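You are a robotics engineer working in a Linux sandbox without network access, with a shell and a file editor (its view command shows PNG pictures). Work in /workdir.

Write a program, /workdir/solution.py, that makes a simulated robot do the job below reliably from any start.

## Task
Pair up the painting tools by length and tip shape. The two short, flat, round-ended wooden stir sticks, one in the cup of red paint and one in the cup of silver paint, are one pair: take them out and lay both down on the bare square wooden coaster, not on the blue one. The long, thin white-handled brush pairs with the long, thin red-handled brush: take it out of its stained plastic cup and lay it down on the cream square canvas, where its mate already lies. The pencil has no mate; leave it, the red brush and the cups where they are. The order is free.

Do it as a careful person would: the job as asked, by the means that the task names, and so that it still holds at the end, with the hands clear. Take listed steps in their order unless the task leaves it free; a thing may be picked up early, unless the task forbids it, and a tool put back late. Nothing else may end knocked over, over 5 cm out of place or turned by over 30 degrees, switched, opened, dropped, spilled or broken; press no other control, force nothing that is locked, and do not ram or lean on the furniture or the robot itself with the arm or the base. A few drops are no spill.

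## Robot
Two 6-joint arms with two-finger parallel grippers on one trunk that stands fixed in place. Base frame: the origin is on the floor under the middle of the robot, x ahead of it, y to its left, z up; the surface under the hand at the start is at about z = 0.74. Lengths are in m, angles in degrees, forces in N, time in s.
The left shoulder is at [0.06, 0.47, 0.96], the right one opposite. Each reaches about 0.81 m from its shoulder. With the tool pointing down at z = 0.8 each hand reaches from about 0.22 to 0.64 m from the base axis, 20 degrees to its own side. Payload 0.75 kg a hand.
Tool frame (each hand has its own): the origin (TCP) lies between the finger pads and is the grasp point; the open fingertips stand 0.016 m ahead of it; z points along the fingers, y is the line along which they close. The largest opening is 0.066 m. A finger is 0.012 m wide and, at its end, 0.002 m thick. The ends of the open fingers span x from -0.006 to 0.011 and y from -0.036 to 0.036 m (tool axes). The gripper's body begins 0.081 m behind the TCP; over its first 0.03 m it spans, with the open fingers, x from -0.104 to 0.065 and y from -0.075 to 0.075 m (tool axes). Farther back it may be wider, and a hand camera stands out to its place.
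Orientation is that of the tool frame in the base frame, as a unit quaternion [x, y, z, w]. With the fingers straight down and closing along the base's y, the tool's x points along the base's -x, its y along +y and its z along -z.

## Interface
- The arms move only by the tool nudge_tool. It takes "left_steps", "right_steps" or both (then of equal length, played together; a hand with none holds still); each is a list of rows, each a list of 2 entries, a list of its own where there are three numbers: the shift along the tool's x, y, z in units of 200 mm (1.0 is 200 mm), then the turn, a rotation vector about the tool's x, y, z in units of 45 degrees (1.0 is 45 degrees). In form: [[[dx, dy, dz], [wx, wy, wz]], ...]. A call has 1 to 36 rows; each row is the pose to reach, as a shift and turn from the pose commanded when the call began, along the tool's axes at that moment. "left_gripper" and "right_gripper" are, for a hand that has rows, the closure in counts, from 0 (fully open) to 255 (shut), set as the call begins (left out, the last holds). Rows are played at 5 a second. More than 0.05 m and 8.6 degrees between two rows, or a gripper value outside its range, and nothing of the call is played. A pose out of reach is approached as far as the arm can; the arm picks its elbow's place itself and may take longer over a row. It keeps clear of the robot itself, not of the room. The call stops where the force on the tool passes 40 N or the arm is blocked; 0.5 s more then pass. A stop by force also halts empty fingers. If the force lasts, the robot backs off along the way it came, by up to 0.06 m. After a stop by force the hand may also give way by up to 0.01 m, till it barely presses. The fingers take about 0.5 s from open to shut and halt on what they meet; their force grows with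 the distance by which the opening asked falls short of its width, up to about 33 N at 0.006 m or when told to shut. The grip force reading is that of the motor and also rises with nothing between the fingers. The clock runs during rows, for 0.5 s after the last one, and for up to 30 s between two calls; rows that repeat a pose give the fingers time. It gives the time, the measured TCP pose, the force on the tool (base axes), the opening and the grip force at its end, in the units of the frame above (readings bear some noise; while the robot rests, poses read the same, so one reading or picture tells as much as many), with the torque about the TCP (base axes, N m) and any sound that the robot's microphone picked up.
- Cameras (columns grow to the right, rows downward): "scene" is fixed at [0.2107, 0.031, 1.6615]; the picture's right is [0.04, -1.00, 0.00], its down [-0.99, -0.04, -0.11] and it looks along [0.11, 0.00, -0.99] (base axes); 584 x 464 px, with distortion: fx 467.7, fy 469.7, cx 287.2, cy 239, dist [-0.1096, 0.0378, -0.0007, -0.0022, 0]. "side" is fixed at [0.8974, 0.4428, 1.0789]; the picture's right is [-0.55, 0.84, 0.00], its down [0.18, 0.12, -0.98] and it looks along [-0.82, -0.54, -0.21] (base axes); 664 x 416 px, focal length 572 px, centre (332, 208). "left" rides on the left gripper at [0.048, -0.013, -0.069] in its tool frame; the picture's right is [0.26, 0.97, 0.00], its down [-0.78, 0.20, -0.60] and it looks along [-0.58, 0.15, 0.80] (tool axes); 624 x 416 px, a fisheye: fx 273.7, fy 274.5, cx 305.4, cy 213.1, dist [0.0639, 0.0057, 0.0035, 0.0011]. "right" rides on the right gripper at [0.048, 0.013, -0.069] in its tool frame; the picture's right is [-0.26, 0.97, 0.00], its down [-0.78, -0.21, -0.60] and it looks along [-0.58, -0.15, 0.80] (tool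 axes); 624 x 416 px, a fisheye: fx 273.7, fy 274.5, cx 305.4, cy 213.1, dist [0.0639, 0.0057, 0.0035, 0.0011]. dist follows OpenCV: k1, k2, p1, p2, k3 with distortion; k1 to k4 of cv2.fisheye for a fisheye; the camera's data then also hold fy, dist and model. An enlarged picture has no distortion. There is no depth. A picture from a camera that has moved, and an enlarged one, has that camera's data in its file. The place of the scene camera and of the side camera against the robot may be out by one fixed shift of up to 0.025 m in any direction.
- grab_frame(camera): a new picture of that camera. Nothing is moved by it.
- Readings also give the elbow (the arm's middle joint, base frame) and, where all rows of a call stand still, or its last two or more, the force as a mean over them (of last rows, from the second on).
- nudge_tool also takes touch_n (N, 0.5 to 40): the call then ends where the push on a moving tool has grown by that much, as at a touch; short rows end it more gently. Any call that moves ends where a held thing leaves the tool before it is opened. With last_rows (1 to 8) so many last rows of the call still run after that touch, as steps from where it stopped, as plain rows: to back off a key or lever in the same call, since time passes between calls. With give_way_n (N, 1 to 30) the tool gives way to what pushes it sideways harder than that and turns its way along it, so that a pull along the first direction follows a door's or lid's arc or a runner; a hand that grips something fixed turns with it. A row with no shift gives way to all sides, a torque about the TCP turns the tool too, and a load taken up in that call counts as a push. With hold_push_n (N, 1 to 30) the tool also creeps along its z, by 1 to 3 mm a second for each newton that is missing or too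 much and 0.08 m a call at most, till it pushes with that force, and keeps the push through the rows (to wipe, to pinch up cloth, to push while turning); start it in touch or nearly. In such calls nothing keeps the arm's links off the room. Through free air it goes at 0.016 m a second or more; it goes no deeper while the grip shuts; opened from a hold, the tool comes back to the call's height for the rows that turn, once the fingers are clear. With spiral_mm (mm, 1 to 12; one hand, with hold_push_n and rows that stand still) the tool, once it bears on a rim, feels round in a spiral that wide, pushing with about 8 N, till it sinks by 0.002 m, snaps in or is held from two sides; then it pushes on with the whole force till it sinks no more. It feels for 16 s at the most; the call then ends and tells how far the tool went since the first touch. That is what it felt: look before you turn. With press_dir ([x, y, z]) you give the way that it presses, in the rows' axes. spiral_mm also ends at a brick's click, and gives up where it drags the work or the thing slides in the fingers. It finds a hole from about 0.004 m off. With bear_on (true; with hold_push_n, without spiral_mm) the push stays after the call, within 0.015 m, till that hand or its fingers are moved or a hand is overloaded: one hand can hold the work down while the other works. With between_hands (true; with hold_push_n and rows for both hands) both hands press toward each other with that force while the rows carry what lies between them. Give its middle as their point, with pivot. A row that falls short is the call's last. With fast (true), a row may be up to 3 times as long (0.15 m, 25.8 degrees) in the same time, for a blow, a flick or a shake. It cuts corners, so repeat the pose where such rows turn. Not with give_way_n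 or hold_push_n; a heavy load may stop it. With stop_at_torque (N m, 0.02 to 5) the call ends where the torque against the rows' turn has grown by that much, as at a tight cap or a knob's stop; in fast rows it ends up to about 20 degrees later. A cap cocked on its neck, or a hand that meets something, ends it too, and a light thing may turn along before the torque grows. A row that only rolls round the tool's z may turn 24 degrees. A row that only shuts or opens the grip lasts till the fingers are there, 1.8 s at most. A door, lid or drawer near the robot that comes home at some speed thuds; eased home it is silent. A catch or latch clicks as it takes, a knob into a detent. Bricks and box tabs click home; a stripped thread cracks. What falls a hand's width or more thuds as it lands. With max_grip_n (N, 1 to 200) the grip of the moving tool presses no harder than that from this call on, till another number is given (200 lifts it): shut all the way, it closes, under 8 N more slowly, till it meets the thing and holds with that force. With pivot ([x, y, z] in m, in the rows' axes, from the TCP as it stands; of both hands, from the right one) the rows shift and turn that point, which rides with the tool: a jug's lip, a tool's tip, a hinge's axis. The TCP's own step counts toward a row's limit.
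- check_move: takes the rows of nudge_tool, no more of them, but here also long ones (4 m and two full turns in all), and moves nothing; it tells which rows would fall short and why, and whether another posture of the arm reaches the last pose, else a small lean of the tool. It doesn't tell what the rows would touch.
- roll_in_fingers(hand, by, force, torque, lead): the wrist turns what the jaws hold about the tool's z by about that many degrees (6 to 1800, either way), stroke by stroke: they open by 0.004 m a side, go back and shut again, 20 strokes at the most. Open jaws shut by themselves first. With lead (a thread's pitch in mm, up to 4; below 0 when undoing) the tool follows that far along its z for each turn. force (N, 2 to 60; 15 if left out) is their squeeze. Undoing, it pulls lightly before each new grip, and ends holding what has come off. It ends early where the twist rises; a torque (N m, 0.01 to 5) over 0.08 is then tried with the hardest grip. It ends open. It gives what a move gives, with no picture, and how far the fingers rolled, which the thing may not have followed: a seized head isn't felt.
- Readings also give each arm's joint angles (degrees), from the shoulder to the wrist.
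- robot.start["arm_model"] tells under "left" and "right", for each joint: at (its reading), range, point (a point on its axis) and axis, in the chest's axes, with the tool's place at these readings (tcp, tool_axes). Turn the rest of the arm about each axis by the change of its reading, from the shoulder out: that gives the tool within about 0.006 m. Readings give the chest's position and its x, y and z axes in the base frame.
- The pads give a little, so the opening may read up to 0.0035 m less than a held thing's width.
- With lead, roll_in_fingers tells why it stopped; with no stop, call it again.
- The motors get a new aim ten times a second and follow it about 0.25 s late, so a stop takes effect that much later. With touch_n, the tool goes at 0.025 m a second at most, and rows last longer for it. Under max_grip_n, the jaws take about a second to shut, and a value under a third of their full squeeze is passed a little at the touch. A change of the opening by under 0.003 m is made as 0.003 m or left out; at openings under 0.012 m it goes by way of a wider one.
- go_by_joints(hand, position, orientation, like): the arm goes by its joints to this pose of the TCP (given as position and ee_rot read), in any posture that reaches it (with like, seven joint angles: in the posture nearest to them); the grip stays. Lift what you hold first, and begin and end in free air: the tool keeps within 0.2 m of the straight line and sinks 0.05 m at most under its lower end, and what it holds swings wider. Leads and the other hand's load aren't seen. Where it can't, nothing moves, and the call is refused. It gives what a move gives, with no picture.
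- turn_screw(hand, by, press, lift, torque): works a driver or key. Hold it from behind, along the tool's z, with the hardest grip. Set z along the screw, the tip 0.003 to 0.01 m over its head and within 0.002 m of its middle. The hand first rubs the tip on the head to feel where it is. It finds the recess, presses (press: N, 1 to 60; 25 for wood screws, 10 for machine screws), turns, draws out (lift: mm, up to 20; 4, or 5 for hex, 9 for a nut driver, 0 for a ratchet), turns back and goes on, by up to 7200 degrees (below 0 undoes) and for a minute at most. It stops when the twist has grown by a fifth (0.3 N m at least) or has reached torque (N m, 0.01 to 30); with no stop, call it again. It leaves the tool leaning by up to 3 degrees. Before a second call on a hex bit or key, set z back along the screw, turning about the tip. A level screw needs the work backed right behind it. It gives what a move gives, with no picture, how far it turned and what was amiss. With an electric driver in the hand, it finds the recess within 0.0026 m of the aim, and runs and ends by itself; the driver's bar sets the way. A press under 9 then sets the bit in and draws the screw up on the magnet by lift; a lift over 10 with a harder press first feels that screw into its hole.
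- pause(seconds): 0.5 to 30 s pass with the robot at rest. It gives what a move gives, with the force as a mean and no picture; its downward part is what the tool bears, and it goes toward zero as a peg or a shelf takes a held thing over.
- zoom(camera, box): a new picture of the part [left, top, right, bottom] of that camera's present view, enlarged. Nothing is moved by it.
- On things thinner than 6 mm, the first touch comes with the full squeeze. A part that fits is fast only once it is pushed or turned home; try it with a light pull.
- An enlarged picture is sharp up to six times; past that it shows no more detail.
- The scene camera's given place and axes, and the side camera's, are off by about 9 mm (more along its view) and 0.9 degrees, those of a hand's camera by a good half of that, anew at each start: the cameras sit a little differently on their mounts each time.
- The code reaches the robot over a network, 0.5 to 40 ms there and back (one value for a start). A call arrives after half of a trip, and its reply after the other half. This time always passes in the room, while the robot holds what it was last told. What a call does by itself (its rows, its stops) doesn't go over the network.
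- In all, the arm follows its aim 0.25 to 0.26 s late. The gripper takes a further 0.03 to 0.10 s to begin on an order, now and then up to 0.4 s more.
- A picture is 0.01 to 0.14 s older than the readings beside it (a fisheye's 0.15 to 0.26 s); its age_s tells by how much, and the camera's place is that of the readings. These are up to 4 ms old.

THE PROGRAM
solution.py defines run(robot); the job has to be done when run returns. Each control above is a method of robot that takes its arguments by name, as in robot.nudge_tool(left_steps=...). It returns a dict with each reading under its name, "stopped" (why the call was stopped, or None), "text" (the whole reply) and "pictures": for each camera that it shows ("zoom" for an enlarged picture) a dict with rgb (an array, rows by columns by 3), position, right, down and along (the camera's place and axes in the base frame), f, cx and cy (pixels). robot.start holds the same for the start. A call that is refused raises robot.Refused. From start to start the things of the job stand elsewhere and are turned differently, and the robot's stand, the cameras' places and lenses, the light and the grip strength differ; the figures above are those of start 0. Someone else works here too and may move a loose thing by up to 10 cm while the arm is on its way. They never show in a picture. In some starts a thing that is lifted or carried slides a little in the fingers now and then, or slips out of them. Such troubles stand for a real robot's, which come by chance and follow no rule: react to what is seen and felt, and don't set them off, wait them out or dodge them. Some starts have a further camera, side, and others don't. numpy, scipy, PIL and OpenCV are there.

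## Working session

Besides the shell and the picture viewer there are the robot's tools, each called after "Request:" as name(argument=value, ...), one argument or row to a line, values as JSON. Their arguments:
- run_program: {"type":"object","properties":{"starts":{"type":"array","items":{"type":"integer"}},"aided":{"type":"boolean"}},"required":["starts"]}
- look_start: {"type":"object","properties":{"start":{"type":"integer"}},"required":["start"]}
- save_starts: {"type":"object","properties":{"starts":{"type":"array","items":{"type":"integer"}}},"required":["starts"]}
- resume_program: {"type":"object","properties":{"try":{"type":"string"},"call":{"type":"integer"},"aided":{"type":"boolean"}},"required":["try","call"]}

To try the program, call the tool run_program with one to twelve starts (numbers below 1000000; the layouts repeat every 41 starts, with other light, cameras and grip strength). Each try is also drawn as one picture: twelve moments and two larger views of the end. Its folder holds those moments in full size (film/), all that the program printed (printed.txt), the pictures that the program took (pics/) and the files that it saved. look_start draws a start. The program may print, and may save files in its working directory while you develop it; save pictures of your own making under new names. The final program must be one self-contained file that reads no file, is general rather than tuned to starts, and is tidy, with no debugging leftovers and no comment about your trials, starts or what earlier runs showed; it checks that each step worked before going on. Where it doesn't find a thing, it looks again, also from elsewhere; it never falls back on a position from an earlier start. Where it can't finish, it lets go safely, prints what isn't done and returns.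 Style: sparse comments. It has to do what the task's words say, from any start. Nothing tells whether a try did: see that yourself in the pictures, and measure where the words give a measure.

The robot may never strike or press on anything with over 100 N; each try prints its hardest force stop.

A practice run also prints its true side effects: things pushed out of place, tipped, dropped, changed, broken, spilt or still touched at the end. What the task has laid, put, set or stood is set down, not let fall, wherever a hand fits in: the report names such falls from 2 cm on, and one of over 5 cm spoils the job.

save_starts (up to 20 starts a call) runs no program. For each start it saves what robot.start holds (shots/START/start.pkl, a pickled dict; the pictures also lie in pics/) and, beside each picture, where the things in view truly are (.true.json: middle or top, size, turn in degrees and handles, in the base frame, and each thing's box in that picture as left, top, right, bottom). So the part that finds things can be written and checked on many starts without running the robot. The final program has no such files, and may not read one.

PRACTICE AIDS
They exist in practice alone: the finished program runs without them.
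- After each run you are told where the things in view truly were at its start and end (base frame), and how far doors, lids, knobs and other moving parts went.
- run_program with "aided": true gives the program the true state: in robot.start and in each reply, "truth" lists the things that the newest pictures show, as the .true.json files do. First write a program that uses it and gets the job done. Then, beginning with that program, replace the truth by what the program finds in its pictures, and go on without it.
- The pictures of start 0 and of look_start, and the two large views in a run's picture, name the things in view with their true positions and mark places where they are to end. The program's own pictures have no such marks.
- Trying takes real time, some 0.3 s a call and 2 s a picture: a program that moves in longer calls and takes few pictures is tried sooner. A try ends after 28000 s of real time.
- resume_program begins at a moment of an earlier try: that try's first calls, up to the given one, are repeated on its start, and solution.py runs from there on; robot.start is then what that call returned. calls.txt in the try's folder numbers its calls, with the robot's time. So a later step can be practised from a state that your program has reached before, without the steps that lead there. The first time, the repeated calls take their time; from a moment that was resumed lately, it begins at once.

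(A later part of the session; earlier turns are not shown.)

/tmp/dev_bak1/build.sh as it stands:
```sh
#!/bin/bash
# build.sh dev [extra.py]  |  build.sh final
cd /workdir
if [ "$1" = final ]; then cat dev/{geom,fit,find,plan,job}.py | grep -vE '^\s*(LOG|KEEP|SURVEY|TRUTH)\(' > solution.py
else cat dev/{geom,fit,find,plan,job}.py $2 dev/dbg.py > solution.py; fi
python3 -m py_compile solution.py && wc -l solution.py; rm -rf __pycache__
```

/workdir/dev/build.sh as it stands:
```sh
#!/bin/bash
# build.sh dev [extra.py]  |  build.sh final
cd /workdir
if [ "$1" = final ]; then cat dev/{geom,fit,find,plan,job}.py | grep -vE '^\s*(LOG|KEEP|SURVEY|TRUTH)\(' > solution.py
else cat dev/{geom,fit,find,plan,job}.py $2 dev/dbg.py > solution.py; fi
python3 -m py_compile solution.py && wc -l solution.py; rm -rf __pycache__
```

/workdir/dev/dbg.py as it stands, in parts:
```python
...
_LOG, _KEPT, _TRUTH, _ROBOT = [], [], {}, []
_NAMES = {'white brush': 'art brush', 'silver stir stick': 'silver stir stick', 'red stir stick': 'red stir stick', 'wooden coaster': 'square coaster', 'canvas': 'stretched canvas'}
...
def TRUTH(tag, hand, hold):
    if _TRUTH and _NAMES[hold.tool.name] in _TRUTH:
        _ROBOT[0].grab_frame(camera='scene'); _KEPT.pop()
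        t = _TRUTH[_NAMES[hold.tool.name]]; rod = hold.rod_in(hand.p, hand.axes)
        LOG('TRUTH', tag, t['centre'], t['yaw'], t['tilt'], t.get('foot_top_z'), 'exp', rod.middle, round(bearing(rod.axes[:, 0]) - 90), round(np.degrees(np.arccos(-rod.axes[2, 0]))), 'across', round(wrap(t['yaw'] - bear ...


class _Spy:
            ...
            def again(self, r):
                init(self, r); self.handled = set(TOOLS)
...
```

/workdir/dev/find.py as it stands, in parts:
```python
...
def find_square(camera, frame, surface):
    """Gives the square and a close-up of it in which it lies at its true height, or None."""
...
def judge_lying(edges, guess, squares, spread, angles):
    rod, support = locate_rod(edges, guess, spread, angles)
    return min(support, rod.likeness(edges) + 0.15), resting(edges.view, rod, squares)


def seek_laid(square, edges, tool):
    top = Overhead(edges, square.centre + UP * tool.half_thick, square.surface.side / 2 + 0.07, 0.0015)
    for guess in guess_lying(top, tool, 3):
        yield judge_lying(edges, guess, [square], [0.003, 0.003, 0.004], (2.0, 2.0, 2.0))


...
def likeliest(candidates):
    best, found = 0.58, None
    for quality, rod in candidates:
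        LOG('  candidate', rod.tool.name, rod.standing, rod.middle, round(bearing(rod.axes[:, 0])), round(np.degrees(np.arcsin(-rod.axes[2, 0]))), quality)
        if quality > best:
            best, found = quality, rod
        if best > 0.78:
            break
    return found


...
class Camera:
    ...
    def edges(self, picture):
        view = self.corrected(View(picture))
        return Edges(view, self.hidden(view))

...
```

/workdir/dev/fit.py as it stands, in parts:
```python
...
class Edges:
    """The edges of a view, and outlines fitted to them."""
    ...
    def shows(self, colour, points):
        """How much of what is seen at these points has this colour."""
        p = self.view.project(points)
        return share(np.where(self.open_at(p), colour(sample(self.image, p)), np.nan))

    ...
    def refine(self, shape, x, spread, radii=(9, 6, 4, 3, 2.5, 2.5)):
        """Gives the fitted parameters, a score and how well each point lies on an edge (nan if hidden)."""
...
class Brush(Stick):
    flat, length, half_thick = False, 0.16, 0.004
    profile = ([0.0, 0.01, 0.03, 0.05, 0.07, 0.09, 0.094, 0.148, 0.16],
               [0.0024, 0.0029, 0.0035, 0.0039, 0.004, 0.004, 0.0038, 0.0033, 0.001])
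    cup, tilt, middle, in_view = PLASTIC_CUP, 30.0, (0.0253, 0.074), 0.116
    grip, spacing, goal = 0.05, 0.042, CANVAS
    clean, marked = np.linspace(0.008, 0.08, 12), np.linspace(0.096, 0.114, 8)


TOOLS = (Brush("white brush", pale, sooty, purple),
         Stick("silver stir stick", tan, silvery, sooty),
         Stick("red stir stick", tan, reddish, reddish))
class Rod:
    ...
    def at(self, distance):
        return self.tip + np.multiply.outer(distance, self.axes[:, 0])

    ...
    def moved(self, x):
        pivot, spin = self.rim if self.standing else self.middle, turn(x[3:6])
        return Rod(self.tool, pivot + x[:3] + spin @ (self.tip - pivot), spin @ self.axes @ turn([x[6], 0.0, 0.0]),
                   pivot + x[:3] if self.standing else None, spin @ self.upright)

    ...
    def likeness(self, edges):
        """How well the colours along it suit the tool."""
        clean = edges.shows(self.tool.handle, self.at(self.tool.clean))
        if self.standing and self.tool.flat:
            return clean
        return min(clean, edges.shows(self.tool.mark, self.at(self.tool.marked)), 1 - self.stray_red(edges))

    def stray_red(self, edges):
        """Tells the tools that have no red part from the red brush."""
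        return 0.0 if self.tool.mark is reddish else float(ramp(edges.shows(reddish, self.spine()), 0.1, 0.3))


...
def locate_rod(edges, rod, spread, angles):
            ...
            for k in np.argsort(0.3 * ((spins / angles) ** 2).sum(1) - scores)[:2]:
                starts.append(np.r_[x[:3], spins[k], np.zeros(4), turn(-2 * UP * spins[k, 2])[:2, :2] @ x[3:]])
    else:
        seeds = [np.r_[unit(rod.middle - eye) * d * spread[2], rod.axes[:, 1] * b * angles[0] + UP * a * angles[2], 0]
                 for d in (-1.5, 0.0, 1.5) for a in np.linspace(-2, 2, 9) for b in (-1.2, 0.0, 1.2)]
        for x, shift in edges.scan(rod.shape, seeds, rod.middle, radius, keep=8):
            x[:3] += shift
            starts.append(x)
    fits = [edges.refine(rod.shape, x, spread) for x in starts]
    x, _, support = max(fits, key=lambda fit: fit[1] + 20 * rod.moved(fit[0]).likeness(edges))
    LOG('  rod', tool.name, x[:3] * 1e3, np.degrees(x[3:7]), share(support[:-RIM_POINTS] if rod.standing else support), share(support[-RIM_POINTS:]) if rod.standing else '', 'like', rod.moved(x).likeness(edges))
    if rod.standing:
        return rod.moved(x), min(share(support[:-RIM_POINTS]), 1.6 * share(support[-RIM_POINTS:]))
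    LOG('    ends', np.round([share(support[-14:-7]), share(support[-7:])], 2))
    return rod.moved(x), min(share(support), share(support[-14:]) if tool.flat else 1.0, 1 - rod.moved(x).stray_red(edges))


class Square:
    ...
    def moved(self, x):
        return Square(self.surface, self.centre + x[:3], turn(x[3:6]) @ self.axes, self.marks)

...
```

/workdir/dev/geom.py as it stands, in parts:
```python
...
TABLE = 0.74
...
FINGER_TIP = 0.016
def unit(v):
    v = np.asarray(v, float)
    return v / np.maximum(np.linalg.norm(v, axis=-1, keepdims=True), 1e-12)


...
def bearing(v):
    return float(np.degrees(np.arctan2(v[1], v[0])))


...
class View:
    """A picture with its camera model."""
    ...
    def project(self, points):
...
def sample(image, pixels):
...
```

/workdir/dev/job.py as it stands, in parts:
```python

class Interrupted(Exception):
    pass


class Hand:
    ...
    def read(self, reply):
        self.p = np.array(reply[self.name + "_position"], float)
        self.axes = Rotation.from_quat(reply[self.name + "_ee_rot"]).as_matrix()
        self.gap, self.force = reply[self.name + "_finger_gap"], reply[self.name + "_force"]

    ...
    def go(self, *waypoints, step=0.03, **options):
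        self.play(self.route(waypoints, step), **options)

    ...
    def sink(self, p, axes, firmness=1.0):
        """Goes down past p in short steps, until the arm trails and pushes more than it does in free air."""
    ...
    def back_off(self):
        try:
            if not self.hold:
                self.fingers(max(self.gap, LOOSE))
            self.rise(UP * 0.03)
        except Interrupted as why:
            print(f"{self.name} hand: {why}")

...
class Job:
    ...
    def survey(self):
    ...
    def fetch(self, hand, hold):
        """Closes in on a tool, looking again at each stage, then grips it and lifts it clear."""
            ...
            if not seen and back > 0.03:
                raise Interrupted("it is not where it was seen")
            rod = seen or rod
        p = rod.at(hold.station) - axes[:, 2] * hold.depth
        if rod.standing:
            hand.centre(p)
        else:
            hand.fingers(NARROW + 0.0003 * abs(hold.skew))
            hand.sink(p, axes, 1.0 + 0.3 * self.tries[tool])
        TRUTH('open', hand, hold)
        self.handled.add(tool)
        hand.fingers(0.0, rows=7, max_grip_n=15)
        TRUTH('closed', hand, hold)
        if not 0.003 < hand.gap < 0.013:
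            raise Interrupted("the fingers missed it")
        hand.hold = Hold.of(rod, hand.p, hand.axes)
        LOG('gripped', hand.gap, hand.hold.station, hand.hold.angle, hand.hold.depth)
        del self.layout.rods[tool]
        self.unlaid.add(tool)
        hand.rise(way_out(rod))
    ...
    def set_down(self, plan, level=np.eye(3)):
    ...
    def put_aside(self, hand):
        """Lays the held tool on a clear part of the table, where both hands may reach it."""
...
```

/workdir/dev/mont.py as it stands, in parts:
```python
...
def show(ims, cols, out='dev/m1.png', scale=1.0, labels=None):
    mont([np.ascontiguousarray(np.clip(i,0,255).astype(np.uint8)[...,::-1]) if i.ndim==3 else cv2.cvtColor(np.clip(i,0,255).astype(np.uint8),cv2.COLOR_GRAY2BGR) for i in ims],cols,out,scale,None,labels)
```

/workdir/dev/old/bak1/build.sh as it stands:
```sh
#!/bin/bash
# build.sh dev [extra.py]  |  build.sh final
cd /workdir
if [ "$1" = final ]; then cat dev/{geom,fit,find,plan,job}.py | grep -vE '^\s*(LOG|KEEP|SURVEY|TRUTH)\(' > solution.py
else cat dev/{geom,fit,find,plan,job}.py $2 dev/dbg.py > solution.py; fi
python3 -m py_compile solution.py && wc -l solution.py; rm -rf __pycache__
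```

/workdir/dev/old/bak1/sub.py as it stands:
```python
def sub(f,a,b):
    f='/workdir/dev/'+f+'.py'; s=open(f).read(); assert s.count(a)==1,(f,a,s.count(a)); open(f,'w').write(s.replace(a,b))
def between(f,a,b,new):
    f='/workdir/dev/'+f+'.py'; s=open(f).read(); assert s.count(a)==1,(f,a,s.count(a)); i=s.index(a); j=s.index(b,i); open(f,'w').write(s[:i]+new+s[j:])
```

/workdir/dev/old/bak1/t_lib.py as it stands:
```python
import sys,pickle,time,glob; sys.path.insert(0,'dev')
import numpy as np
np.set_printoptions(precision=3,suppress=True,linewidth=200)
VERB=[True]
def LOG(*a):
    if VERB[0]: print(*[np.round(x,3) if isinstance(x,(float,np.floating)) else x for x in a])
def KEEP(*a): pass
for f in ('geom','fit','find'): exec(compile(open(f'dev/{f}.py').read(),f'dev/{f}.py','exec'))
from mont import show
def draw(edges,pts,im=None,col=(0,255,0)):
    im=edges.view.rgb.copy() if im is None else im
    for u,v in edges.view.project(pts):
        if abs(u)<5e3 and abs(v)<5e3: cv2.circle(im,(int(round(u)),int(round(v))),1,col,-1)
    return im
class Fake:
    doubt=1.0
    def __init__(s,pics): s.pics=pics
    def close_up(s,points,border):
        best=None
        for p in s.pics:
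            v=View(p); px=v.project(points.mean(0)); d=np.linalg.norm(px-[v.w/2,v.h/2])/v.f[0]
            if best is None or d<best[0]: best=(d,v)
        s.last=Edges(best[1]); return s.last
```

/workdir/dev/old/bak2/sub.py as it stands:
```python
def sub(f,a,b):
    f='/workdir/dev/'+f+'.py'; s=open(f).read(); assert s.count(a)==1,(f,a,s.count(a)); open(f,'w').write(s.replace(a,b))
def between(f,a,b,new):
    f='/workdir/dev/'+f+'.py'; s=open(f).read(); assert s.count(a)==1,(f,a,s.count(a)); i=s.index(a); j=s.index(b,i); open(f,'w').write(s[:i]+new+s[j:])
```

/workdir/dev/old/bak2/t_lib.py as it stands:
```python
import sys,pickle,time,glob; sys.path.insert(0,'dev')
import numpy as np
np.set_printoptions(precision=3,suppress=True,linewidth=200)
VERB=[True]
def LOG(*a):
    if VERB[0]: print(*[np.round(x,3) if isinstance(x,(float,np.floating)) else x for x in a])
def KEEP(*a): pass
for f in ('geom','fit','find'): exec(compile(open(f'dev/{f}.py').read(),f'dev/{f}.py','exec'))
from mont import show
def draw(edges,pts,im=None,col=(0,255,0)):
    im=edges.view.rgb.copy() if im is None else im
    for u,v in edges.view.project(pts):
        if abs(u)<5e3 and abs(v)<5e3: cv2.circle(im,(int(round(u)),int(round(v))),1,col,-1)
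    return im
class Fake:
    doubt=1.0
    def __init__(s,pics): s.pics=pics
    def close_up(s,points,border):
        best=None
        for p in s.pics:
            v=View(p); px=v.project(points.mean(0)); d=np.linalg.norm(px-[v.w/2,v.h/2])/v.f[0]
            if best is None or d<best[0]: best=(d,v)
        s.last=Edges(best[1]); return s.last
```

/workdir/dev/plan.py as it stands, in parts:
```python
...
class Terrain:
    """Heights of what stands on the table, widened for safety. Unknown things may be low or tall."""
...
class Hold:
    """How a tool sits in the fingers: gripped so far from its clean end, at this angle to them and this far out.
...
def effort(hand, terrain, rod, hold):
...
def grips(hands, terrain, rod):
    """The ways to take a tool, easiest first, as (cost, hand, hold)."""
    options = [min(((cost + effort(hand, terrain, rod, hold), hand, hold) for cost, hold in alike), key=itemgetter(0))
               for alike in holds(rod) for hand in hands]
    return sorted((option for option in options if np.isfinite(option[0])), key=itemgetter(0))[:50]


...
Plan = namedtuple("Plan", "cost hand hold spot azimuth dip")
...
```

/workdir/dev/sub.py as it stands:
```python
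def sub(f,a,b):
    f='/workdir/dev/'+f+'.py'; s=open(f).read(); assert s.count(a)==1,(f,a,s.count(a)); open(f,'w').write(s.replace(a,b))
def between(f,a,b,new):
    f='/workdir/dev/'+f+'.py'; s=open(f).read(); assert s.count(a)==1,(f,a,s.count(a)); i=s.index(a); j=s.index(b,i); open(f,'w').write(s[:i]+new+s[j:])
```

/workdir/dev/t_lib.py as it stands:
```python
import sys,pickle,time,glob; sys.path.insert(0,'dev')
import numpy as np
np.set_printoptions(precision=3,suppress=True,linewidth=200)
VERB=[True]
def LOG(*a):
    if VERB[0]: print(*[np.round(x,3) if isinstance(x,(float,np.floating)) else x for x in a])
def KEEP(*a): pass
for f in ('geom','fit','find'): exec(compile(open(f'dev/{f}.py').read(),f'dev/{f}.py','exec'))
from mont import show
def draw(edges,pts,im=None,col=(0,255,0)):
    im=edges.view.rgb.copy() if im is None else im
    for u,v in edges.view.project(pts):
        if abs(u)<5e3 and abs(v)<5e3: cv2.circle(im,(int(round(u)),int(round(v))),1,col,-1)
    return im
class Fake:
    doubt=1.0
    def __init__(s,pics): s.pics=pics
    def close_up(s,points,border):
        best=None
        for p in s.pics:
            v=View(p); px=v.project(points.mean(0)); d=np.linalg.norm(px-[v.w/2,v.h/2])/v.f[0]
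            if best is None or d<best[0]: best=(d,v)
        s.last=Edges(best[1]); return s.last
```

```bash
cd /workdir; cat > /tmp/t.py <<'E'
exec(open('dev/t_plan.py').read())
ims=[]
for d in ['runs/010_start18','runs/010_start19','runs/010_start22','runs/010_start24','runs/009_start10','runs/010_start17']:
    L=pickle.load(open(d+'/log.pkl','rb'))
    i=[k for k,x in enumerate(L) if x['tag']=='survey' and x['cam']=='scene'][-1]
    cam=Fake([x['pic'] for x in L[i+1:] if x['zoom'] and x['cam']=='scene'])
    fr=Edges(View(L[i]['pic'])); t=TOOLS[0]; VERB[0]=False
    f=find_square(cam,fr,t.goal); VERB[0]=False; im=None; print(d)
    for (q,r),c in zip(seek_laid(*f,t),[(0,255,0),(0,0,255),(255,0,255)]):
        e=f[1]; print('  ',round(q,2),[round(e.shows(col,r.at(s)),2) for col,s in ((pale,t.clean),(sooty,t.marked),(reddish,np.linspace(0,.16,17)))])
        if im is None: print(sample(e.image,e.view.project(r.at(t.marked))).round(2).tolist())
        im=draw(e,r.at(np.r_[0,0.002,0.004,0.006,0.09,0.118,0.16]),im,c)
    ims.append(im)
show(ims,3,scale=0.85)
E
python3 /tmp/t.py
```

```text
runs/010_start18
   0.17 [0.02, 0.63, 0.0]
[[0.49000000953674316, 0.44999998807907104, 0.4000000059604645], [0.5099999904632568, 0.4699999988079071, 0.4099999964237213], [0.5099999904632568, 0.47999998927116394, 0.41999998688697815], [0.5099999904632568, 0.4699999988079071, 0.4099999964237213], [0.5199999809265137, 0.4699999988079071, 0.41999998688697815], [0.5, 0.44999998807907104, 0.4000000059604645], [0.5199999809265137, 0.47999998927116394, 0.41999998688697815], [0.5199999809265137, 0.47999998927116394, 0.4099999964237213]]
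   0.66 [0.99, 0.5, 0.0]
   0.55 [1.0, 0.85, 0.08]
runs/010_start19
   0.32 [0.17, 0.53, 0.0]
[[0.5199999809265137, 0.47999998927116394, 0.4399999976158142], [0.550000011920929, 0.5, 0.46000000834465027], [0.5400000214576721, 0.5, 0.44999998807907104], [0.550000011920929, 0.5099999904632568, 0.46000000834465027], [0.5400000214576721, 0.5, 0.46000000834465027], [0.550000011920929, 0.5099999904632568, 0.46000000834465027], [0.550000011920929, 0.5, 0.46000000834465027], [0.5299999713897705, 0.49000000953674316, 0.44999998807907104]]
   0.55 [1.0, 0.39, 0.0]
   0.15 [0.0, 1.0, 0.0]
runs/010_start22
   0.32 [0.17, 0.48, 0.0]
[[0.550000011920929, 0.5099999904632568, 0.46000000834465027], [0.5400000214576721, 0.5, 0.44999998807907104], [0.550000011920929, 0.5099999904632568, 0.46000000834465027], [0.5299999713897705, 0.49000000953674316, 0.44999998807907104], [0.550000011920929, 0.5099999904632568, 0.4699999988079071], [0.5699999928474426, 0.5199999809265137, 0.47999998927116394], [0.5799999833106995, 0.5299999713897705, 0.49000000953674316], [0.5699999928474426, 0.5299999713897705, 0.47999998927116394]]
   0.56 [0.99, 0.99, 0.16]
   0.56 [0.41, 0.52, 0.0]
runs/010_start24
   0.16 [0.01, 0.78, 0.0]
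[[0.4699999988079071, 0.4300000071525574, 0.3700000047683716], [0.46000000834465027, 0.41999998688697815, 0.3499999940395355], [0.46000000834465027, 0.41999998688697815, 0.36000001430511475], [0.4399999976158142, 0.4000000059604645, 0.3400000035762787], [0.46000000834465027, 0.41999998688697815, 0.3499999940395355], [0.46000000834465027, 0.4300000071525574, 0.36000001430511475], [0.47999998927116394, 0.4399999976158142, 0.3700000047683716], [0.49000000953674316, 0.4399999976158142, 0.3700000047683716]]
   0.63 [1.0, 1.0, 0.16]
   0.15 [0.0, 1.0, 0.0]
runs/009_start10
   0.91 [1.0, 1.0, 0.0]
[[0.27000001072883606, 0.25999999046325684, 0.28999999165534973], [0.27000001072883606, 0.25999999046325684, 0.2800000011920929], [0.25999999046325684, 0.25999999046325684, 0.2800000011920929], [0.27000001072883606, 0.25999999046325684, 0.28999999165534973], [0.27000001072883606, 0.27000001072883606, 0.28999999165534973], [0.27000001072883606, 0.25999999046325684, 0.2800000011920929], [0.27000001072883606, 0.25999999046325684, 0.2800000011920929], [0.25, 0.25, 0.27000001072883606]]
   0.74 [1.0, 0.58, 0.0]
   0.24 [0.09, 0.96, 0.25]
runs/010_start17
   0.88 [1.0, 0.96, 0.0]
[[0.33000001311302185, 0.3499999940395355, 0.3700000047683716], [0.3400000035762787, 0.3499999940395355, 0.3700000047683716], [0.33000001311302185, 0.3400000035762787, 0.3700000047683716], [0.33000001311302185, 0.3400000035762787, 0.36000001430511475], [0.33000001311302185, 0.3400000035762787, 0.3700000047683716], [0.33000001311302185, 0.3400000035762787, 0.36000001430511475], [0.33000001311302185, 0.3400000035762787, 0.3700000047683716], [0.4699999988079071, 0.4699999988079071, 0.49000000953674316]]
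   0.15 [0.0, 1.0, 0.0]
   0.69 [1.0, 0.53, 0.0]
```

View /workdir/dev/m1.png

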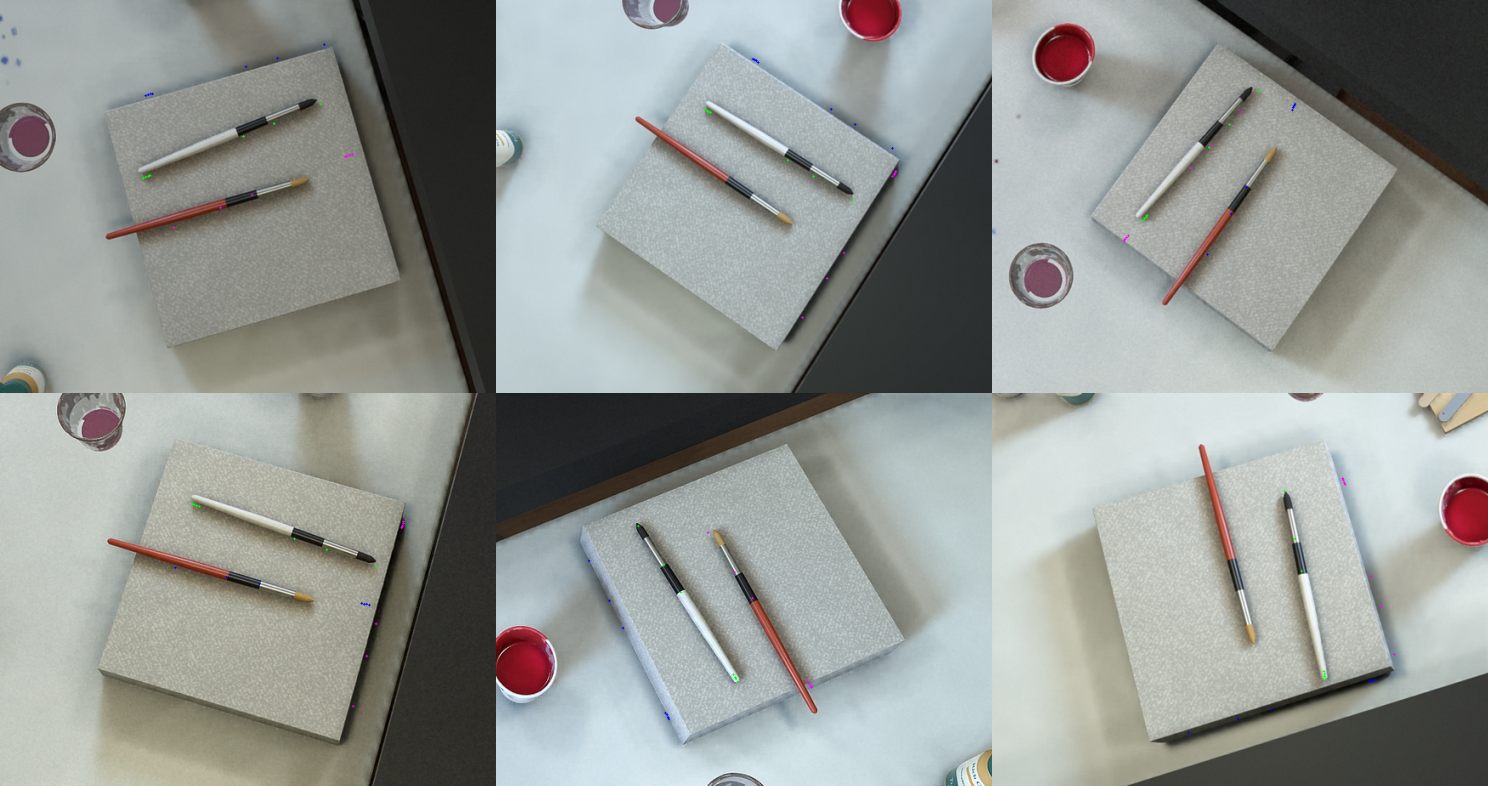

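```bash
cd /workdir; cat > /tmp/e.py <<'E'
exec(open('/workdir/dev/sub.py').read())
sub('fit','''    fits = [edges.refine(rod.shape, x, spread) for x in starts]
    x, _, support = max(fits, key=lambda fit: fit[1] + 20 * rod.moved(fit[0]).likeness(edges))
''','''
    def merit(fit):
        return fit[1] + 25 * rod.moved(fit[0]).likeness(edges)

    best = max((edges.refine(rod.shape, x, spread) for x in starts), key=merit)
    if not rod.standing:
        # A lying tool's shadow has much the same outline, so the places to either side are tried too.
        across = np.r_[unit(np.cross(rod.moved(best[0]).axes[:, 0], eye - rod.middle)), np.zeros(4)]
        starts = [best[0] + across * d for d in (-0.009, -0.005, 0.005, 0.009)] + [np.zeros(7)]
        best = max([best] + [edges.refine(rod.shape, x, spread, (5, 4, 3, 2.5)) for x in starts], key=merit)
    x, _, support = best
''')
sub('find','min(support, rod.likeness(edges) + 0.15), resting','support * np.sqrt(rod.likeness(edges)), resting')
sub('find','best, found = 0.58, None','best, found = 0.6, None')
E
python3 /tmp/e.py; cat > dev/t_laid.py <<'E'
exec(open('dev/t_plan.py').read())
VERB[0]=False
for d in sorted(glob.glob('runs/009*')+glob.glob('runs/010*')):
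    L=pickle.load(open(d+'/log.pkl','rb'))
    i=[k for k,x in enumerate(L) if x['tag']=='survey' and x['cam']=='scene'][-1]
    cam=Fake([x['pic'] for x in L[i+1:] if x['zoom'] and x['cam']=='scene'])
    fr=Edges(View(L[i]['pic'])); out=[]
    for t in TOOLS:
        f=find_square(cam,fr,t.goal)
        out.append([round(float(q),2) for q,r in seek_laid(*f,t)] if f else None)
    print(d,out)
E
python3 dev/t_laid.py
```

```text
runs/009_start10 [[0.91, 0.58, 0.57], [0.72, 0.0, 0.08], [0.96, 0.0, 0.0]]
runs/009_start11 [[0.93, 0.47, 0.54], [0.85, 0.05, 0.08], [0.97, 0.05, 0.0]]
runs/009_start12 [[0.82, 0.49, 0.64], [0.82, 0.12, 0.14], [0.94, 0.0, 0.22]]
runs/009_start13 [[0.87, 0.52, 0.57], [0.85, 0.12, 0.06], [0.93, 0.0, 0.0]]
runs/009_start14 [[0.88, 0.0, 0.59], [0.85, 0.18, 0.16], [0.85, 0.0, 0.0]]
runs/009_start15 [[0.82, 0.48, 0.59], [0.78, 0.05, 0.25], [0.91, 0.0, 0.0]]
runs/010_start16 [[0.84, 0.0, 0.64], [0.86, 0.03, 0.0], [0.9, 0.0, 0.0]]
runs/010_start17 [[0.87, 0.0, 0.54], [0.84, 0.0, 0.18], [0.86, 0.0, 0.0]]
runs/010_start18 [[0.85, 0.51, 0.55], [0.72, 0.09, 0.0], [0.98, 0.25, 0.0]]
runs/010_start19 [[0.75, 0.5, 0.0], [0.84, 0.13, 0.0], [0.92, 0.0, 0.14]]
runs/010_start20 [[0.85, 0.61, 0.48], [0.83, 0.08, 0.08], [0.97, 0.0, 0.0]]
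runs/010_start21 [[0.88, 0.58, 0.49], [0.81, 0.31, 0.0], [0.26, 0.0, 0.0]]
runs/010_start22 [[0.83, 0.57, 0.49], [0.8, 0.13, 0.11], [0.89, 0.0, 0.0]]
runs/010_start23 [[0.8, 0.6, 0.58], [0.78, 0.08, 0.2], [0.89, 0.0, 0.0]]
runs/010_start24 [[0.82, 0.57, 0.53], [0.87, 0.0, 0.36], [0.94, 0.0, 0.0]]
runs/010_start25 [[0.8, 0.61, 0.0], [0.84, 0.34, 0.12], [0.99, 0.0, 0.0]]
```

```bash
cd /workdir; cat > /tmp/e.py <<'E'
exec(open('/workdir/dev/sub.py').read())
sub('fit','np.linspace(0.008, 0.08, 12), np.linspace(0.096, 0.114, 8)','np.linspace(0.008, 0.08, 12), np.r_[np.linspace(0.096, 0.114, 7), np.linspace(0.146, 0.153, 4)]')
sub('fit','''        if self.standing and self.tool.flat:
            return clean
        return min(clean, edges.shows(self.tool.mark, self.at(self.tool.marked)), 1 - self.stray_red(edges))
''','''        marked = self.tool.marked[self.tool.marked < (self.tool.in_view if self.standing else np.inf)]
        if not len(marked):
            return clean
        return min(clean, edges.shows(self.tool.mark, self.at(marked)), 1 - self.stray_red(edges))
''')
sub('fit','0.1, 0.3))','0.08, 0.24))')
sub('find','best, found = 0.6, None','best, found = 0.62, None')
sub('find','if best > 0.78:','if best > 0.75:')
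E
python3 /tmp/e.py; python3 dev/t_laid.py | cut -c1-75
cat > dev/exp4.py <<'E'


TRIALS = {}


def _work(self):
    """Picks a stick off the bare table again and again."""
    self.survey()
    tool = TOOLS[1]
    for hand in self.hands[:1]:
        options = [o for o in grips([hand], Terrain(self.layout, tool), self.layout.rods[tool])]
        self.fetch(hand, options[0][2])
        self.put_aside(hand)
    for k, (station, angle, skew, force, firm, extra) in enumerate(EXP):
        self.survey()
        if tool not in self.layout.rods:
            print('lost')
            break
        rod = self.layout.rods[tool]
        terrain = Terrain(self.layout, tool)
        options = [(effort(hand, terrain, rod, hold), hand, hold) for hand in self.hands for sign in (1, -1)
                   for hold in [Hold(tool, station, sign * angle, FINGER_TIP - tool.half_thick, skew)]]
        cost, hand, hold = min(options, key=itemgetter(0))
        if np.isinf(cost):
            print(k, 'unreachable')
            continue
        PARAM.update(force=force, firm=firm, extra=extra)
        gap = None
        try:
            self.fetch(hand, hold)
            gap = hand.gap
            TRUTH('lifted', hand, hold)
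            t = dict(_TRUTH[_NAMES[tool.name]])
            hand.go((hand.aim[0] + [0.0, 0.04, 0.0], hand.aim[1]), (hand.aim[0] + [0.0, -0.04, 0.0], hand.aim[1]), hand.aim)
            TRUTH('shaken', hand, hold)
            t2 = dict(_TRUTH[_NAMES[tool.name]])
            print(k, EXP[k], hand.name, hold.angle, 'OK gap', gap, 'depth %.1f' % (hand.hold.depth * 1e3), 'tilt', t['tilt'], t2['tilt'], t2['foot_top_z'])
            self.set_down(Plan(0, hand, hand.hold, np.r_[rod.middle[:2], TABLE], bearing(rod.axes[:, 0]), 0.0))
        except Interrupted as why:
            print(k, EXP[k], hand.name, hold.angle, 'FAIL', why, gap)
            hand.back_off()


Job.work = _work
EXP = [(0.04, 90, 0, 15, 1.0, 0), (0.04, 66, 0, 15, 1.0, 0), (0.04, 66, 0, 6, 1.0, 0), (0.04, 66, 0, 15, 2.0, 0), (0.04, 114, 0, 15, 1.0, 0),
       (0.04, 78, 0, 15, 1.0, 0), (0.04, 56, 0, 15, 1.0, 0), (0.04, 90, 20, 15, 1.0, 0), (0.02, 90, 0, 15, 1.0, 0), (0.04, 90, 0, 30, 1.0, 0)]
E
cat > /tmp/e.py <<'E'
exec(open('/workdir/dev/sub.py').read())
sub('job','hand.sink(p, axes, 1.0 + 0.3 * self.tries[tool])',"hand.sink(p, axes, PARAM['firm'])")
sub('job','max_grip_n=15)',"max_grip_n=PARAM['force'])")
sub('job','class Interrupted(','PARAM = dict(force=15, firm=1.3, extra=0)\n\n\nclass Interrupted(')
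E
python3 /tmp/e.py; bash dev/build.sh dev dev/exp4.py
```

```text
runs/009_start10 [[0.87, 0.48, 0.34], [0.72, 0.0, 0.08], [0.96, 0.0, 0.0]]
runs/009_start11 [[0.87, 0.41, 0.44], [0.85, 0.05, 0.08], [0.97, 0.05, 0.0]
runs/009_start12 [[0.84, 0.4, 0.52], [0.82, 0.12, 0.14], [0.94, 0.0, 0.22]]
runs/009_start13 [[0.88, 0.0, 0.43], [0.85, 0.12, 0.06], [0.93, 0.0, 0.0]]
runs/009_start14 [[0.88, 0.0, 0.51], [0.85, 0.18, 0.16], [0.85, 0.0, 0.0]]
runs/009_start15 [[0.82, 0.39, 0.36], [0.78, 0.05, 0.25], [0.91, 0.0, 0.0]]
runs/010_start16 [[0.85, 0.41, 0.44], [0.86, 0.03, 0.0], [0.9, 0.0, 0.0]]
runs/010_start17 [[0.87, 0.0, 0.0], [0.84, 0.0, 0.18], [0.86, 0.0, 0.0]]
runs/010_start18 [[0.85, 0.52, 0.4], [0.72, 0.09, 0.0], [0.98, 0.25, 0.0]]
runs/010_start19 [[0.76, 0.0, 0.38], [0.84, 0.13, 0.0], [0.92, 0.0, 0.14]]
runs/010_start20 [[0.84, 0.53, 0.5], [0.83, 0.08, 0.08], [0.97, 0.0, 0.0]]
runs/010_start21 [[0.88, 0.38, 0.39], [0.81, 0.31, 0.0], [0.26, 0.0, 0.0]]
runs/010_start22 [[0.83, 0.51, 0.3], [0.8, 0.13, 0.11], [0.89, 0.0, 0.0]]
runs/010_start23 [[0.81, 0.0, 0.5], [0.78, 0.08, 0.2], [0.89, 0.0, 0.0]]
runs/010_start24 [[0.82, 0.53, 0.49], [0.87, 0.0, 0.36], [0.94, 0.0, 0.0]]
runs/010_start25 [[0.8, 0.0, 0.5], [0.84, 0.34, 0.12], [0.99, 0.0, 0.0]]
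1626 solution.py
```

Request:
run_program(
  starts=[13,4],
  aided=true,
)

```text
start 13: the program ran to its end; ended at 433 s after 316 calls; force stops 0; side effects: none; picture: runs/015_start13/film.png
truly, at the start (base frame, m): red stir stick middle [0.296, -0.011, 0.791], turned -45.0 degrees; square coaster middle [0.579, -0.06, 0.743], turned -34.0 degrees; silver stir stick middle [0.333, -0.177, 0.791], turned 11.0 degrees; art brush middle [0.504, 0.108, 0.814], turned 110.0 degrees; stretched canvas middle [0.31, 0.2, 0.758], turned -90.0 degrees; craft brush middle [0.348, 0.2, 0.78], turned -90.0 degrees; gold paint flip lid middle [0.532, 0.296, 0.836], turned to -0.0 degrees (shut 0.0, open 150.0); gold paint cap middle [0.532, 0.296, 0.824], turned -1.0 degrees; stained cup middle [0.48, 0.1, 0.771], turned -90.0 degrees; silver paint cup middle [0.33, -0.16, 0.768], turned -90.0 degrees; gold paint bottle middle [0.532, 0.296, 0.784], turned -1.0 degrees; pearl paint flip lid middle [0.557, 0.352, 0.836], turned to -0.0 degrees (shut 0.0, open 150.0); red paint cup middle [0.31, 0.0, 0.768], turned -30.0 degrees; pearl paint cap middle [0.557, 0.352, 0.824], turned -5.0 degrees; pencil middle [0.3, -0.25, 0.744], turned -90.0 degrees; pearl paint bottle middle [0.557, 0.352, 0.784], turned -5.0 degrees
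truly, at the end (base frame, m): red stir stick middle [0.296, -0.011, 0.791], turned -45.0 degrees; square coaster middle [0.579, -0.06, 0.743], turned -34.0 degrees; silver stir stick middle [0.466, -0.074, 0.741], turned 151.0 degrees; art brush middle [0.504, 0.108, 0.814], turned 110.0 degrees; stretched canvas middle [0.31, 0.2, 0.758], turned -90.0 degrees; silver paint cup middle [0.329, -0.163, 0.768], turned -90.0 degrees; red paint cup middle [0.31, 0.0, 0.768], turned -30.0 degrees; stained cup middle [0.48, 0.1, 0.771], turned -90.0 degrees; sponge middle [0.495, -0.275, 0.756]; pencil middle [0.3, -0.25, 0.744], turned -90.0 degrees; sanding block middle [0.595, -0.275, 0.755], turned -86.0 degrees; small heart middle [0.737, -0.148, 0.743], turned 10.0 degrees; craft brush middle [0.348, 0.2, 0.78], turned -90.0 degrees; wet plaque middle [0.715, -0.265, 0.743], turned -82.0 degrees; portion cup middle [0.691, 0.151, 0.766], turned 157.0 degrees; kitchen scale middle [0.523, -0.445, 0.749], turned -90.0 degrees
truly, parts that move: gold paint flip lid turns from 0 (shut) to 150 (open) degrees: -0 at the start, -0 to -0 on the way, -0 at the end; pearl paint flip lid turns from 0 (shut) to 150 (open) degrees: -0 at the start, -0 to -0 on the way, -0 at the end; black paint flip lid turns from 0 (shut) to 150 (open) degrees: -0 at the start, -0 to -0 on the way, -0 at the end; kitchen scale tare button slides from 0 (shut) to 2 (open) mm: -0 at the start, -0 to -0 on the way, -0 at the end; white paint flip lid turns from 0 (shut) to 150 (open) degrees: -0 at the start, -0 to -0 on the way, -0 at the end; blue paint flip lid turns from 0 (shut) to 150 (open) degrees: -0 at the start, -0 to -0 on the way, -0 at the end
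0 (0.04, 90, 0, 15, 1.0, 0) right -90 FAIL it is not where it was seen None
1 (0.04, 66, 0, 15, 1.0, 0) right 66 OK gap 0.0086 depth 11.3 tilt 89 91 [0.791, 0.795]
2 (0.04, 66, 0, 6, 1.0, 0) right 66 OK gap 0.0088 depth 16.7 tilt 90 91 [0.789, 0.794]
3 (0.04, 66, 0, 15, 2.0, 0) right 66 FAIL it is not where it was seen None
4 unreachable
5 (0.04, 78, 0, 15, 1.0, 0) right 78 OK gap 0.0086 depth 16.7 tilt 89 91 [0.791, 0.796]
6 (0.04, 56, 0, 15, 1.0, 0) right 56 OK gap 0.0086 depth 18.6 tilt 90 91 [0.787, 0.792]
7 (0.04, 90, 20, 15, 1.0, 0) right 90 OK gap 0.0086 depth 16.0 tilt 89 91 [0.794, 0.798]
8 (0.02, 90, 0, 15, 1.0, 0) right 90 FAIL it slipped out of the fingers 0.0086
9 (0.04, 90, 0, 30, 1.0, 0) right 90 OK gap 0.0084 depth 18.1 tilt 89 91 [0.791, 0.794]

start 4: the program ran to its end; ended at 341 s after 236 calls; force stops 0; side effects: none; picture: runs/015_start4/film.png
truly, at the start (base frame, m): red stir stick middle [0.296, -0.011, 0.791], turned -45.0 degrees; square coaster middle [0.58, -0.033, 0.743], turned -128.0 degrees; silver stir stick middle [0.333, -0.177, 0.791], turned 11.0 degrees; art brush middle [0.504, 0.108, 0.814], turned 110.0 degrees; stretched canvas middle [0.31, 0.2, 0.758], turned -90.0 degrees; craft brush middle [0.348, 0.2, 0.78], turned -90.0 degrees; silver paint cup middle [0.33, -0.16, 0.768], turned -90.0 degrees; red paint cup middle [0.31, 0.0, 0.768], turned -30.0 degrees; stained cup middle [0.48, 0.1, 0.771], turned -90.0 degrees; gold paint flip lid middle [0.532, 0.296, 0.836], turned to -0.0 degrees (shut 0.0, open 150.0); pencil middle [0.3, -0.25, 0.744], turned -90.0 degrees; gold paint cap middle [0.532, 0.296, 0.824], turned -1.0 degrees; gold paint bottle middle [0.532, 0.296, 0.784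], turned -1.0 degrees; sponge middle [0.495, -0.275, 0.756]; pearl paint flip lid middle [0.557, 0.352, 0.836], turned to -0.0 degrees (shut 0.0, open 150.0); pearl paint cap middle [0.557, 0.352, 0.824], turned -5.0 degrees
truly, at the end (base frame, m): red stir stick middle [0.295, -0.012, 0.791], turned -49.0 degrees; square coaster middle [0.58, -0.033, 0.743], turned -128.0 degrees; silver stir stick middle [0.355, 0.014, 0.741], turned 40.0 degrees; art brush middle [0.504, 0.108, 0.814], turned 110.0 degrees; stretched canvas middle [0.31, 0.2, 0.758], turned -90.0 degrees; black paint flip lid middle [0.455, -0.785, 0.836], turned to -0.0 degrees (shut 0.0, open 150.0); black paint cap middle [0.455, -0.785, 0.824], turned -115.0 degrees; white paint flip lid middle [0.501, -0.75, 0.836], turned to -0.0 degrees (shut 0.0, open 150.0); kitchen scale tare button middle [0.458, -0.49, 0.759], slid to -0.0 (shut 0.0, open 0.002); white paint cap middle [0.501, -0.75, 0.824], turned -101.0 degrees; blue paint flip lid middle [0.547, -0.715, 0.836], turned to -0.0 degrees (shut 0.0, open 150.0); blue paint cap middle [0.547, -0.715, 0.824], turned -87.0 degrees; black paint bottle middle [0.455, -0.785, 0.784], turned -115.0 degrees; round blank middle [0.505, -0.605, 0.743], turned -90.0 degrees; white paint bottle middle [0.501, -0.75, 0.784], turned -101.0 degrees; blue paint bottle middle [0.547, -0.715, 0.784], turned -87.0 degrees
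truly, parts that move: gold paint flip lid turns from 0 (shut) to 150 (open) degrees: -0 at the start, -0 to -0 on the way, -0 at the end; pearl paint flip lid turns from 0 (shut) to 150 (open) degrees: -0 at the start, -0 to -0 on the way, -0 at the end; black paint flip lid turns from 0 (shut) to 150 (open) degrees: -0 at the start, -0 to -0 on the way, -0 at the end; white paint flip lid turns from 0 (shut) to 150 (open) degrees: -0 at the start, -0 to -0 on the way, -0 at the end; kitchen scale tare button slides from 0 (shut) to 2 (open) mm: -0 at the start, -0 to -0 on the way, -0 at the end; blue paint flip lid turns from 0 (shut) to 150 (open) degrees: -0 at the start, -0 to -0 on the way, -0 at the end
0 (0.04, 90, 0, 15, 1.0, 0) right 90 FAIL it is not where it was seen None
1 (0.04, 66, 0, 15, 1.0, 0) right 66 OK gap 0.0086 depth 9.8 tilt 90 90 [0.79, 0.793]
2 (0.04, 66, 0, 6, 1.0, 0) right 66 OK gap 0.0086 depth 9.5 tilt 90 90 [0.79, 0.792]
3 (0.04, 66, 0, 15, 2.0, 0) right 66 OK gap 0.0086 depth 5.9 tilt 90 90 [0.79, 0.794]
4 unreachable
5 unreachable
6 (0.04, 56, 0, 15, 1.0, 0) right 56 OK gap 0.0086 depth 8.1 tilt 90 90 [0.79, 0.792]
7 unreachable
8 unreachable
9 unreachable
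```

```bash
cd /workdir; grep -E "^(PLAN|gripped|TRUTH (open|closed)|TEXT)" runs/014_start13/log.txt | sed -E 's/ +/ /g' | cut -c1-150 | sed -n '/PLAN red/,$p' | head -24; echo; grep -nE "rod|ends|pic.*zoom.*right|TRUTH|TEXT" runs/015_start13/log.txt | grep -A3 "zoom" | grep -B1 -A1 "rod" | sed -E 's/ +/ /g' | cut -c1-130 | sed -n '12,50p'; grep -B6 -A1 "left the tool" runs/015_start13/log.txt | cut -c1-170
```

```text
PLAN red stir stick 38 right 46 0.02 0.0 [ 0.594 -0.055 0.746] 371.2953 0.0 12.8638
TRUTH open [0.296, -0.011, 0.791] -45.0 36 [0.744, 0.838] exp [ 0.298 -0.002 0.784] -47 36 across -1
TRUTH closed [0.296, -0.011, 0.791] -44.0 36 [0.744, 0.838] exp [ 0.298 -0.005 0.779] -47 36 across 0
gripped 0.0073 0.0215 45.9374 -0.0028
PLAN lay red stir stick [ 0.583 -0.043 0.746] 371.2953 0.0 12.2737
PLAN red stir stick 50 right 66 0.0399 0 [ 0.576 -0.038 0.746] 384.289 0.0 15.3697
TRUTH open [0.461, -0.033, 0.741] -75.0 90 [0.74, 0.742] exp [ 0.466 -0.027 0.745] -73 92 across -2
TRUTH closed [0.462, -0.032, 0.741] -76.0 90 [0.74, 0.742] exp [ 0.47 -0.026 0.745] -73 92 across -3
gripped 0.0088 0.0469 65.5948 0.0201
TEXT right joints allow a turn about the tool's z of: [120.0, -220.0] | stopped in row 4 (right hand): the held thing left the tool; the commanded pos
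PLAN red stir stick 50 right 66 0.0251 15 [ 0.578 -0.037 0.746] 374.3355 0.0 16.3502
TRUTH open [0.458, -0.037, 0.741] -77.0 90 [0.74, 0.742] exp [ 0.444 -0.027 0.74 ] -59 84 across -19
TRUTH closed [0.459, -0.031, 0.741] -67.0 90 [0.74, 0.742] exp [ 0.447 -0.024 0.742] -58 84 across -9
PLAN red stir stick 50 right 66 0.0399 15 [ 0.589 -0.06 0.746] 394.3388 0.0 14.7627
TRUTH open [0.458, -0.04, 0.741] -64.0 90 [0.74, 0.742] exp [ 0.457 -0.028 0.745] -46 89 across -18
TEXT right joints allow a turn about the tool's z of: [160.0, -190.0] | stopped in row 7 (right hand): the held thing left the tool; the commanded pos
PLAN red stir stick 50 right 66 0.0399 15 [ 0.576 -0.038 0.746] 384.3237 0.0 15.6213
TRUTH open [0.459, -0.038, 0.741] -65.0 90 [0.74, 0.742] exp [ 0.461 -0.027 0.745] -48 91 across -17
TRUTH closed [0.458, -0.034, 0.741] -65.0 90 [0.74, 0.742] exp [ 0.461 -0.022 0.746] -48 92 across -17
gripped 0.0092 0.0466 63.8811 0.0194
TEXT right joints allow a turn about the tool's z of: [160.0, -190.0] | stopped in row 4 (right hand): the held thing left the tool; the commanded pos
PLAN red stir stick 50 right 66 0.0399 15 [ 0.574 -0.039 0.746] 394.2928 0.0 15.4714
TRUTH open [0.452, -0.037, 0.741] -61.0 90 [0.74, 0.742] exp [ 0.452 -0.025 0.745] -44 92 across -17
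TRUTH closed [0.452, -0.032, 0.741] -62.0 90 [0.74, 0.743] exp [ 0.452 -0.021 0.746] -43 92 across -19

112: pic 19 call 46 zoom {'camera': 'right', 'box': [157, 0, 428, 271]}
113: rod silver stir stick [-1.59 -0.004 -0.016] [-0.002 0.005 -0.036 0.029] 0.0015 like 0.0
114: ends [0. 0.]
129: rod white brush [-6.755 -1.491 8.023] [ 0.255 -0.059 -161.739 0. ] 0.9717 0.7924 like 1.0
--
158: pic 27 call 58 zoom {'camera': 'right', 'box': [207, 2, 403, 198]}
159: rod silver stir stick [-0.033 -9.103 10.466] [-5.378 1.184 1.958 1.85 ] 0.8486 like 0.8373
160: ends [0.48 0.95]
162: pic 28 call 60 zoom {'camera': 'right', 'box': [206, 41, 396, 232]}
163: rod silver stir stick [-0.56 1.389 -1.781] [ 0.717 -0.053 0.546 -1.25 ] 0.8444 like 0.9167
164: ends [0.69 0.96]
166: pic 29 call 62 zoom {'camera': 'right', 'box': [209, 47, 399, 237]}
167: rod silver stir stick [ 0.036 2.69 -3.843] [ 1.366 -0.145 0.623 -2.425] 0.8308 like 0.9167
168: ends [0.77 0.98]
--
241: pic 37 call 96 zoom {'camera': 'right', 'box': [205, 0, 403, 197]}
242: rod silver stir stick [ 2.023 -3.046 -0.293] [0.604 0.324 3.007 1.236] 0.9442 like 0.8333
243: ends [0.95 0.85]
245: pic 38 call 98 zoom {'camera': 'right', 'box': [202, 47, 391, 235]}
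246: rod silver stir stick [-0.733 2.487 1.257] [-0.611 0.062 -0.01 -0.2 ] 0.9045 like 0.8333
247: ends [0.98 0.99]
249: pic 39 call 100 zoom {'camera': 'right', 'box': [219, 53, 403, 238]}
250: rod silver stir stick [-0.702 -1.639 0.282] [-0.467 -0.018 -0.014 -1.434] 0.8363 like 0.8333
251: ends [0.94 0.99]
--
322: pic 47 call 132 zoom {'camera': 'right', 'box': [208, 1, 403, 197]}
323: rod silver stir stick [ 1.581 -4.287 -1.519] [1.68 0.174 3.177 1.623] 0.9055 like 0.8333
324: ends [0.04 0.94]
340: rod white brush [-6.706 -1.489 7.877] [ 0.287 -0.059 -161.687 0. ] 0.9721 0.8004 like 1.0
--
408: pic 62 call 152 zoom {'camera': 'right', 'box': [201, 0, 413, 212]}
409: rod silver stir stick [ 1.356 -2.233 -3.116] [ 1.569 -0.008 3.472 1.369] 0.9603 like 0.8333
410: ends [0.87 0.84]
412: pic 63 call 154 zoom {'camera': 'right', 'box': [190, 39, 406, 255]}
413: rod silver stir stick [-0.913 0.622 2.745] [-0.58 0.175 -0.18 1.48 ] 0.9459 like 0.8333
414: ends [0.9 0.99]
416: pic 64 call 156 zoom {'camera': 'right', 'box': [199, 36, 421, 258]}
417: rod silver stir stick [-0.189 -0.893 0.35 ] [-0.452 0.122 -0.035 0.882] 0.9071 like 0.8333
418: ends [0.9 0.98]
TRUTH closed [0.458, -0.048, 0.742] -24.0 91 [0.74, 0.744] exp [ 0.457 -0.041  0.742] -21 92 across -3
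gripped 0.0086 0.0207 89.0307 0.0167
  move right 4 [ 0.437 -0.083  0.759] [ -4.495  -4.694 -18.34 ] 2.0141 0.0086 [2.6, 3.4, -7.9] None 378.7
  move right 4 [ 0.436 -0.083  0.784] [ -5.595  -5.194 -19.94 ] 2.3561 0.0086 [-0.1, -1.6, -8.1] None 380.0
  pic 95 call 276 grab_frame {'camera': 'scene'}
TRUTH lifted [0.449, -0.055, 0.769] -24.0 89 [0.767, 0.771] exp [ 0.448 -0.049  0.768] -21 89 across -3
TEXT right joints allow a turn about the tool's z of: [200.0, -140.0] | stopped in row 7 (right hand): the held thing left the tool; the commanded pose is now the measure
  move right 8 [ 0.44  -0.094  0.806] [ -1.595 -16.194   2.36 ] 0.3532 0.0 [-1.8, -1.6, 0.0] stopped in row 7 (right hand): the held thing left the tool; the commanded po
  move right 3 [ 0.441 -0.094  0.805] [ 1.   0.4 -1. ] 0.3792 0.0169 [11.1, 9.6, 1.6] None 383.7
```

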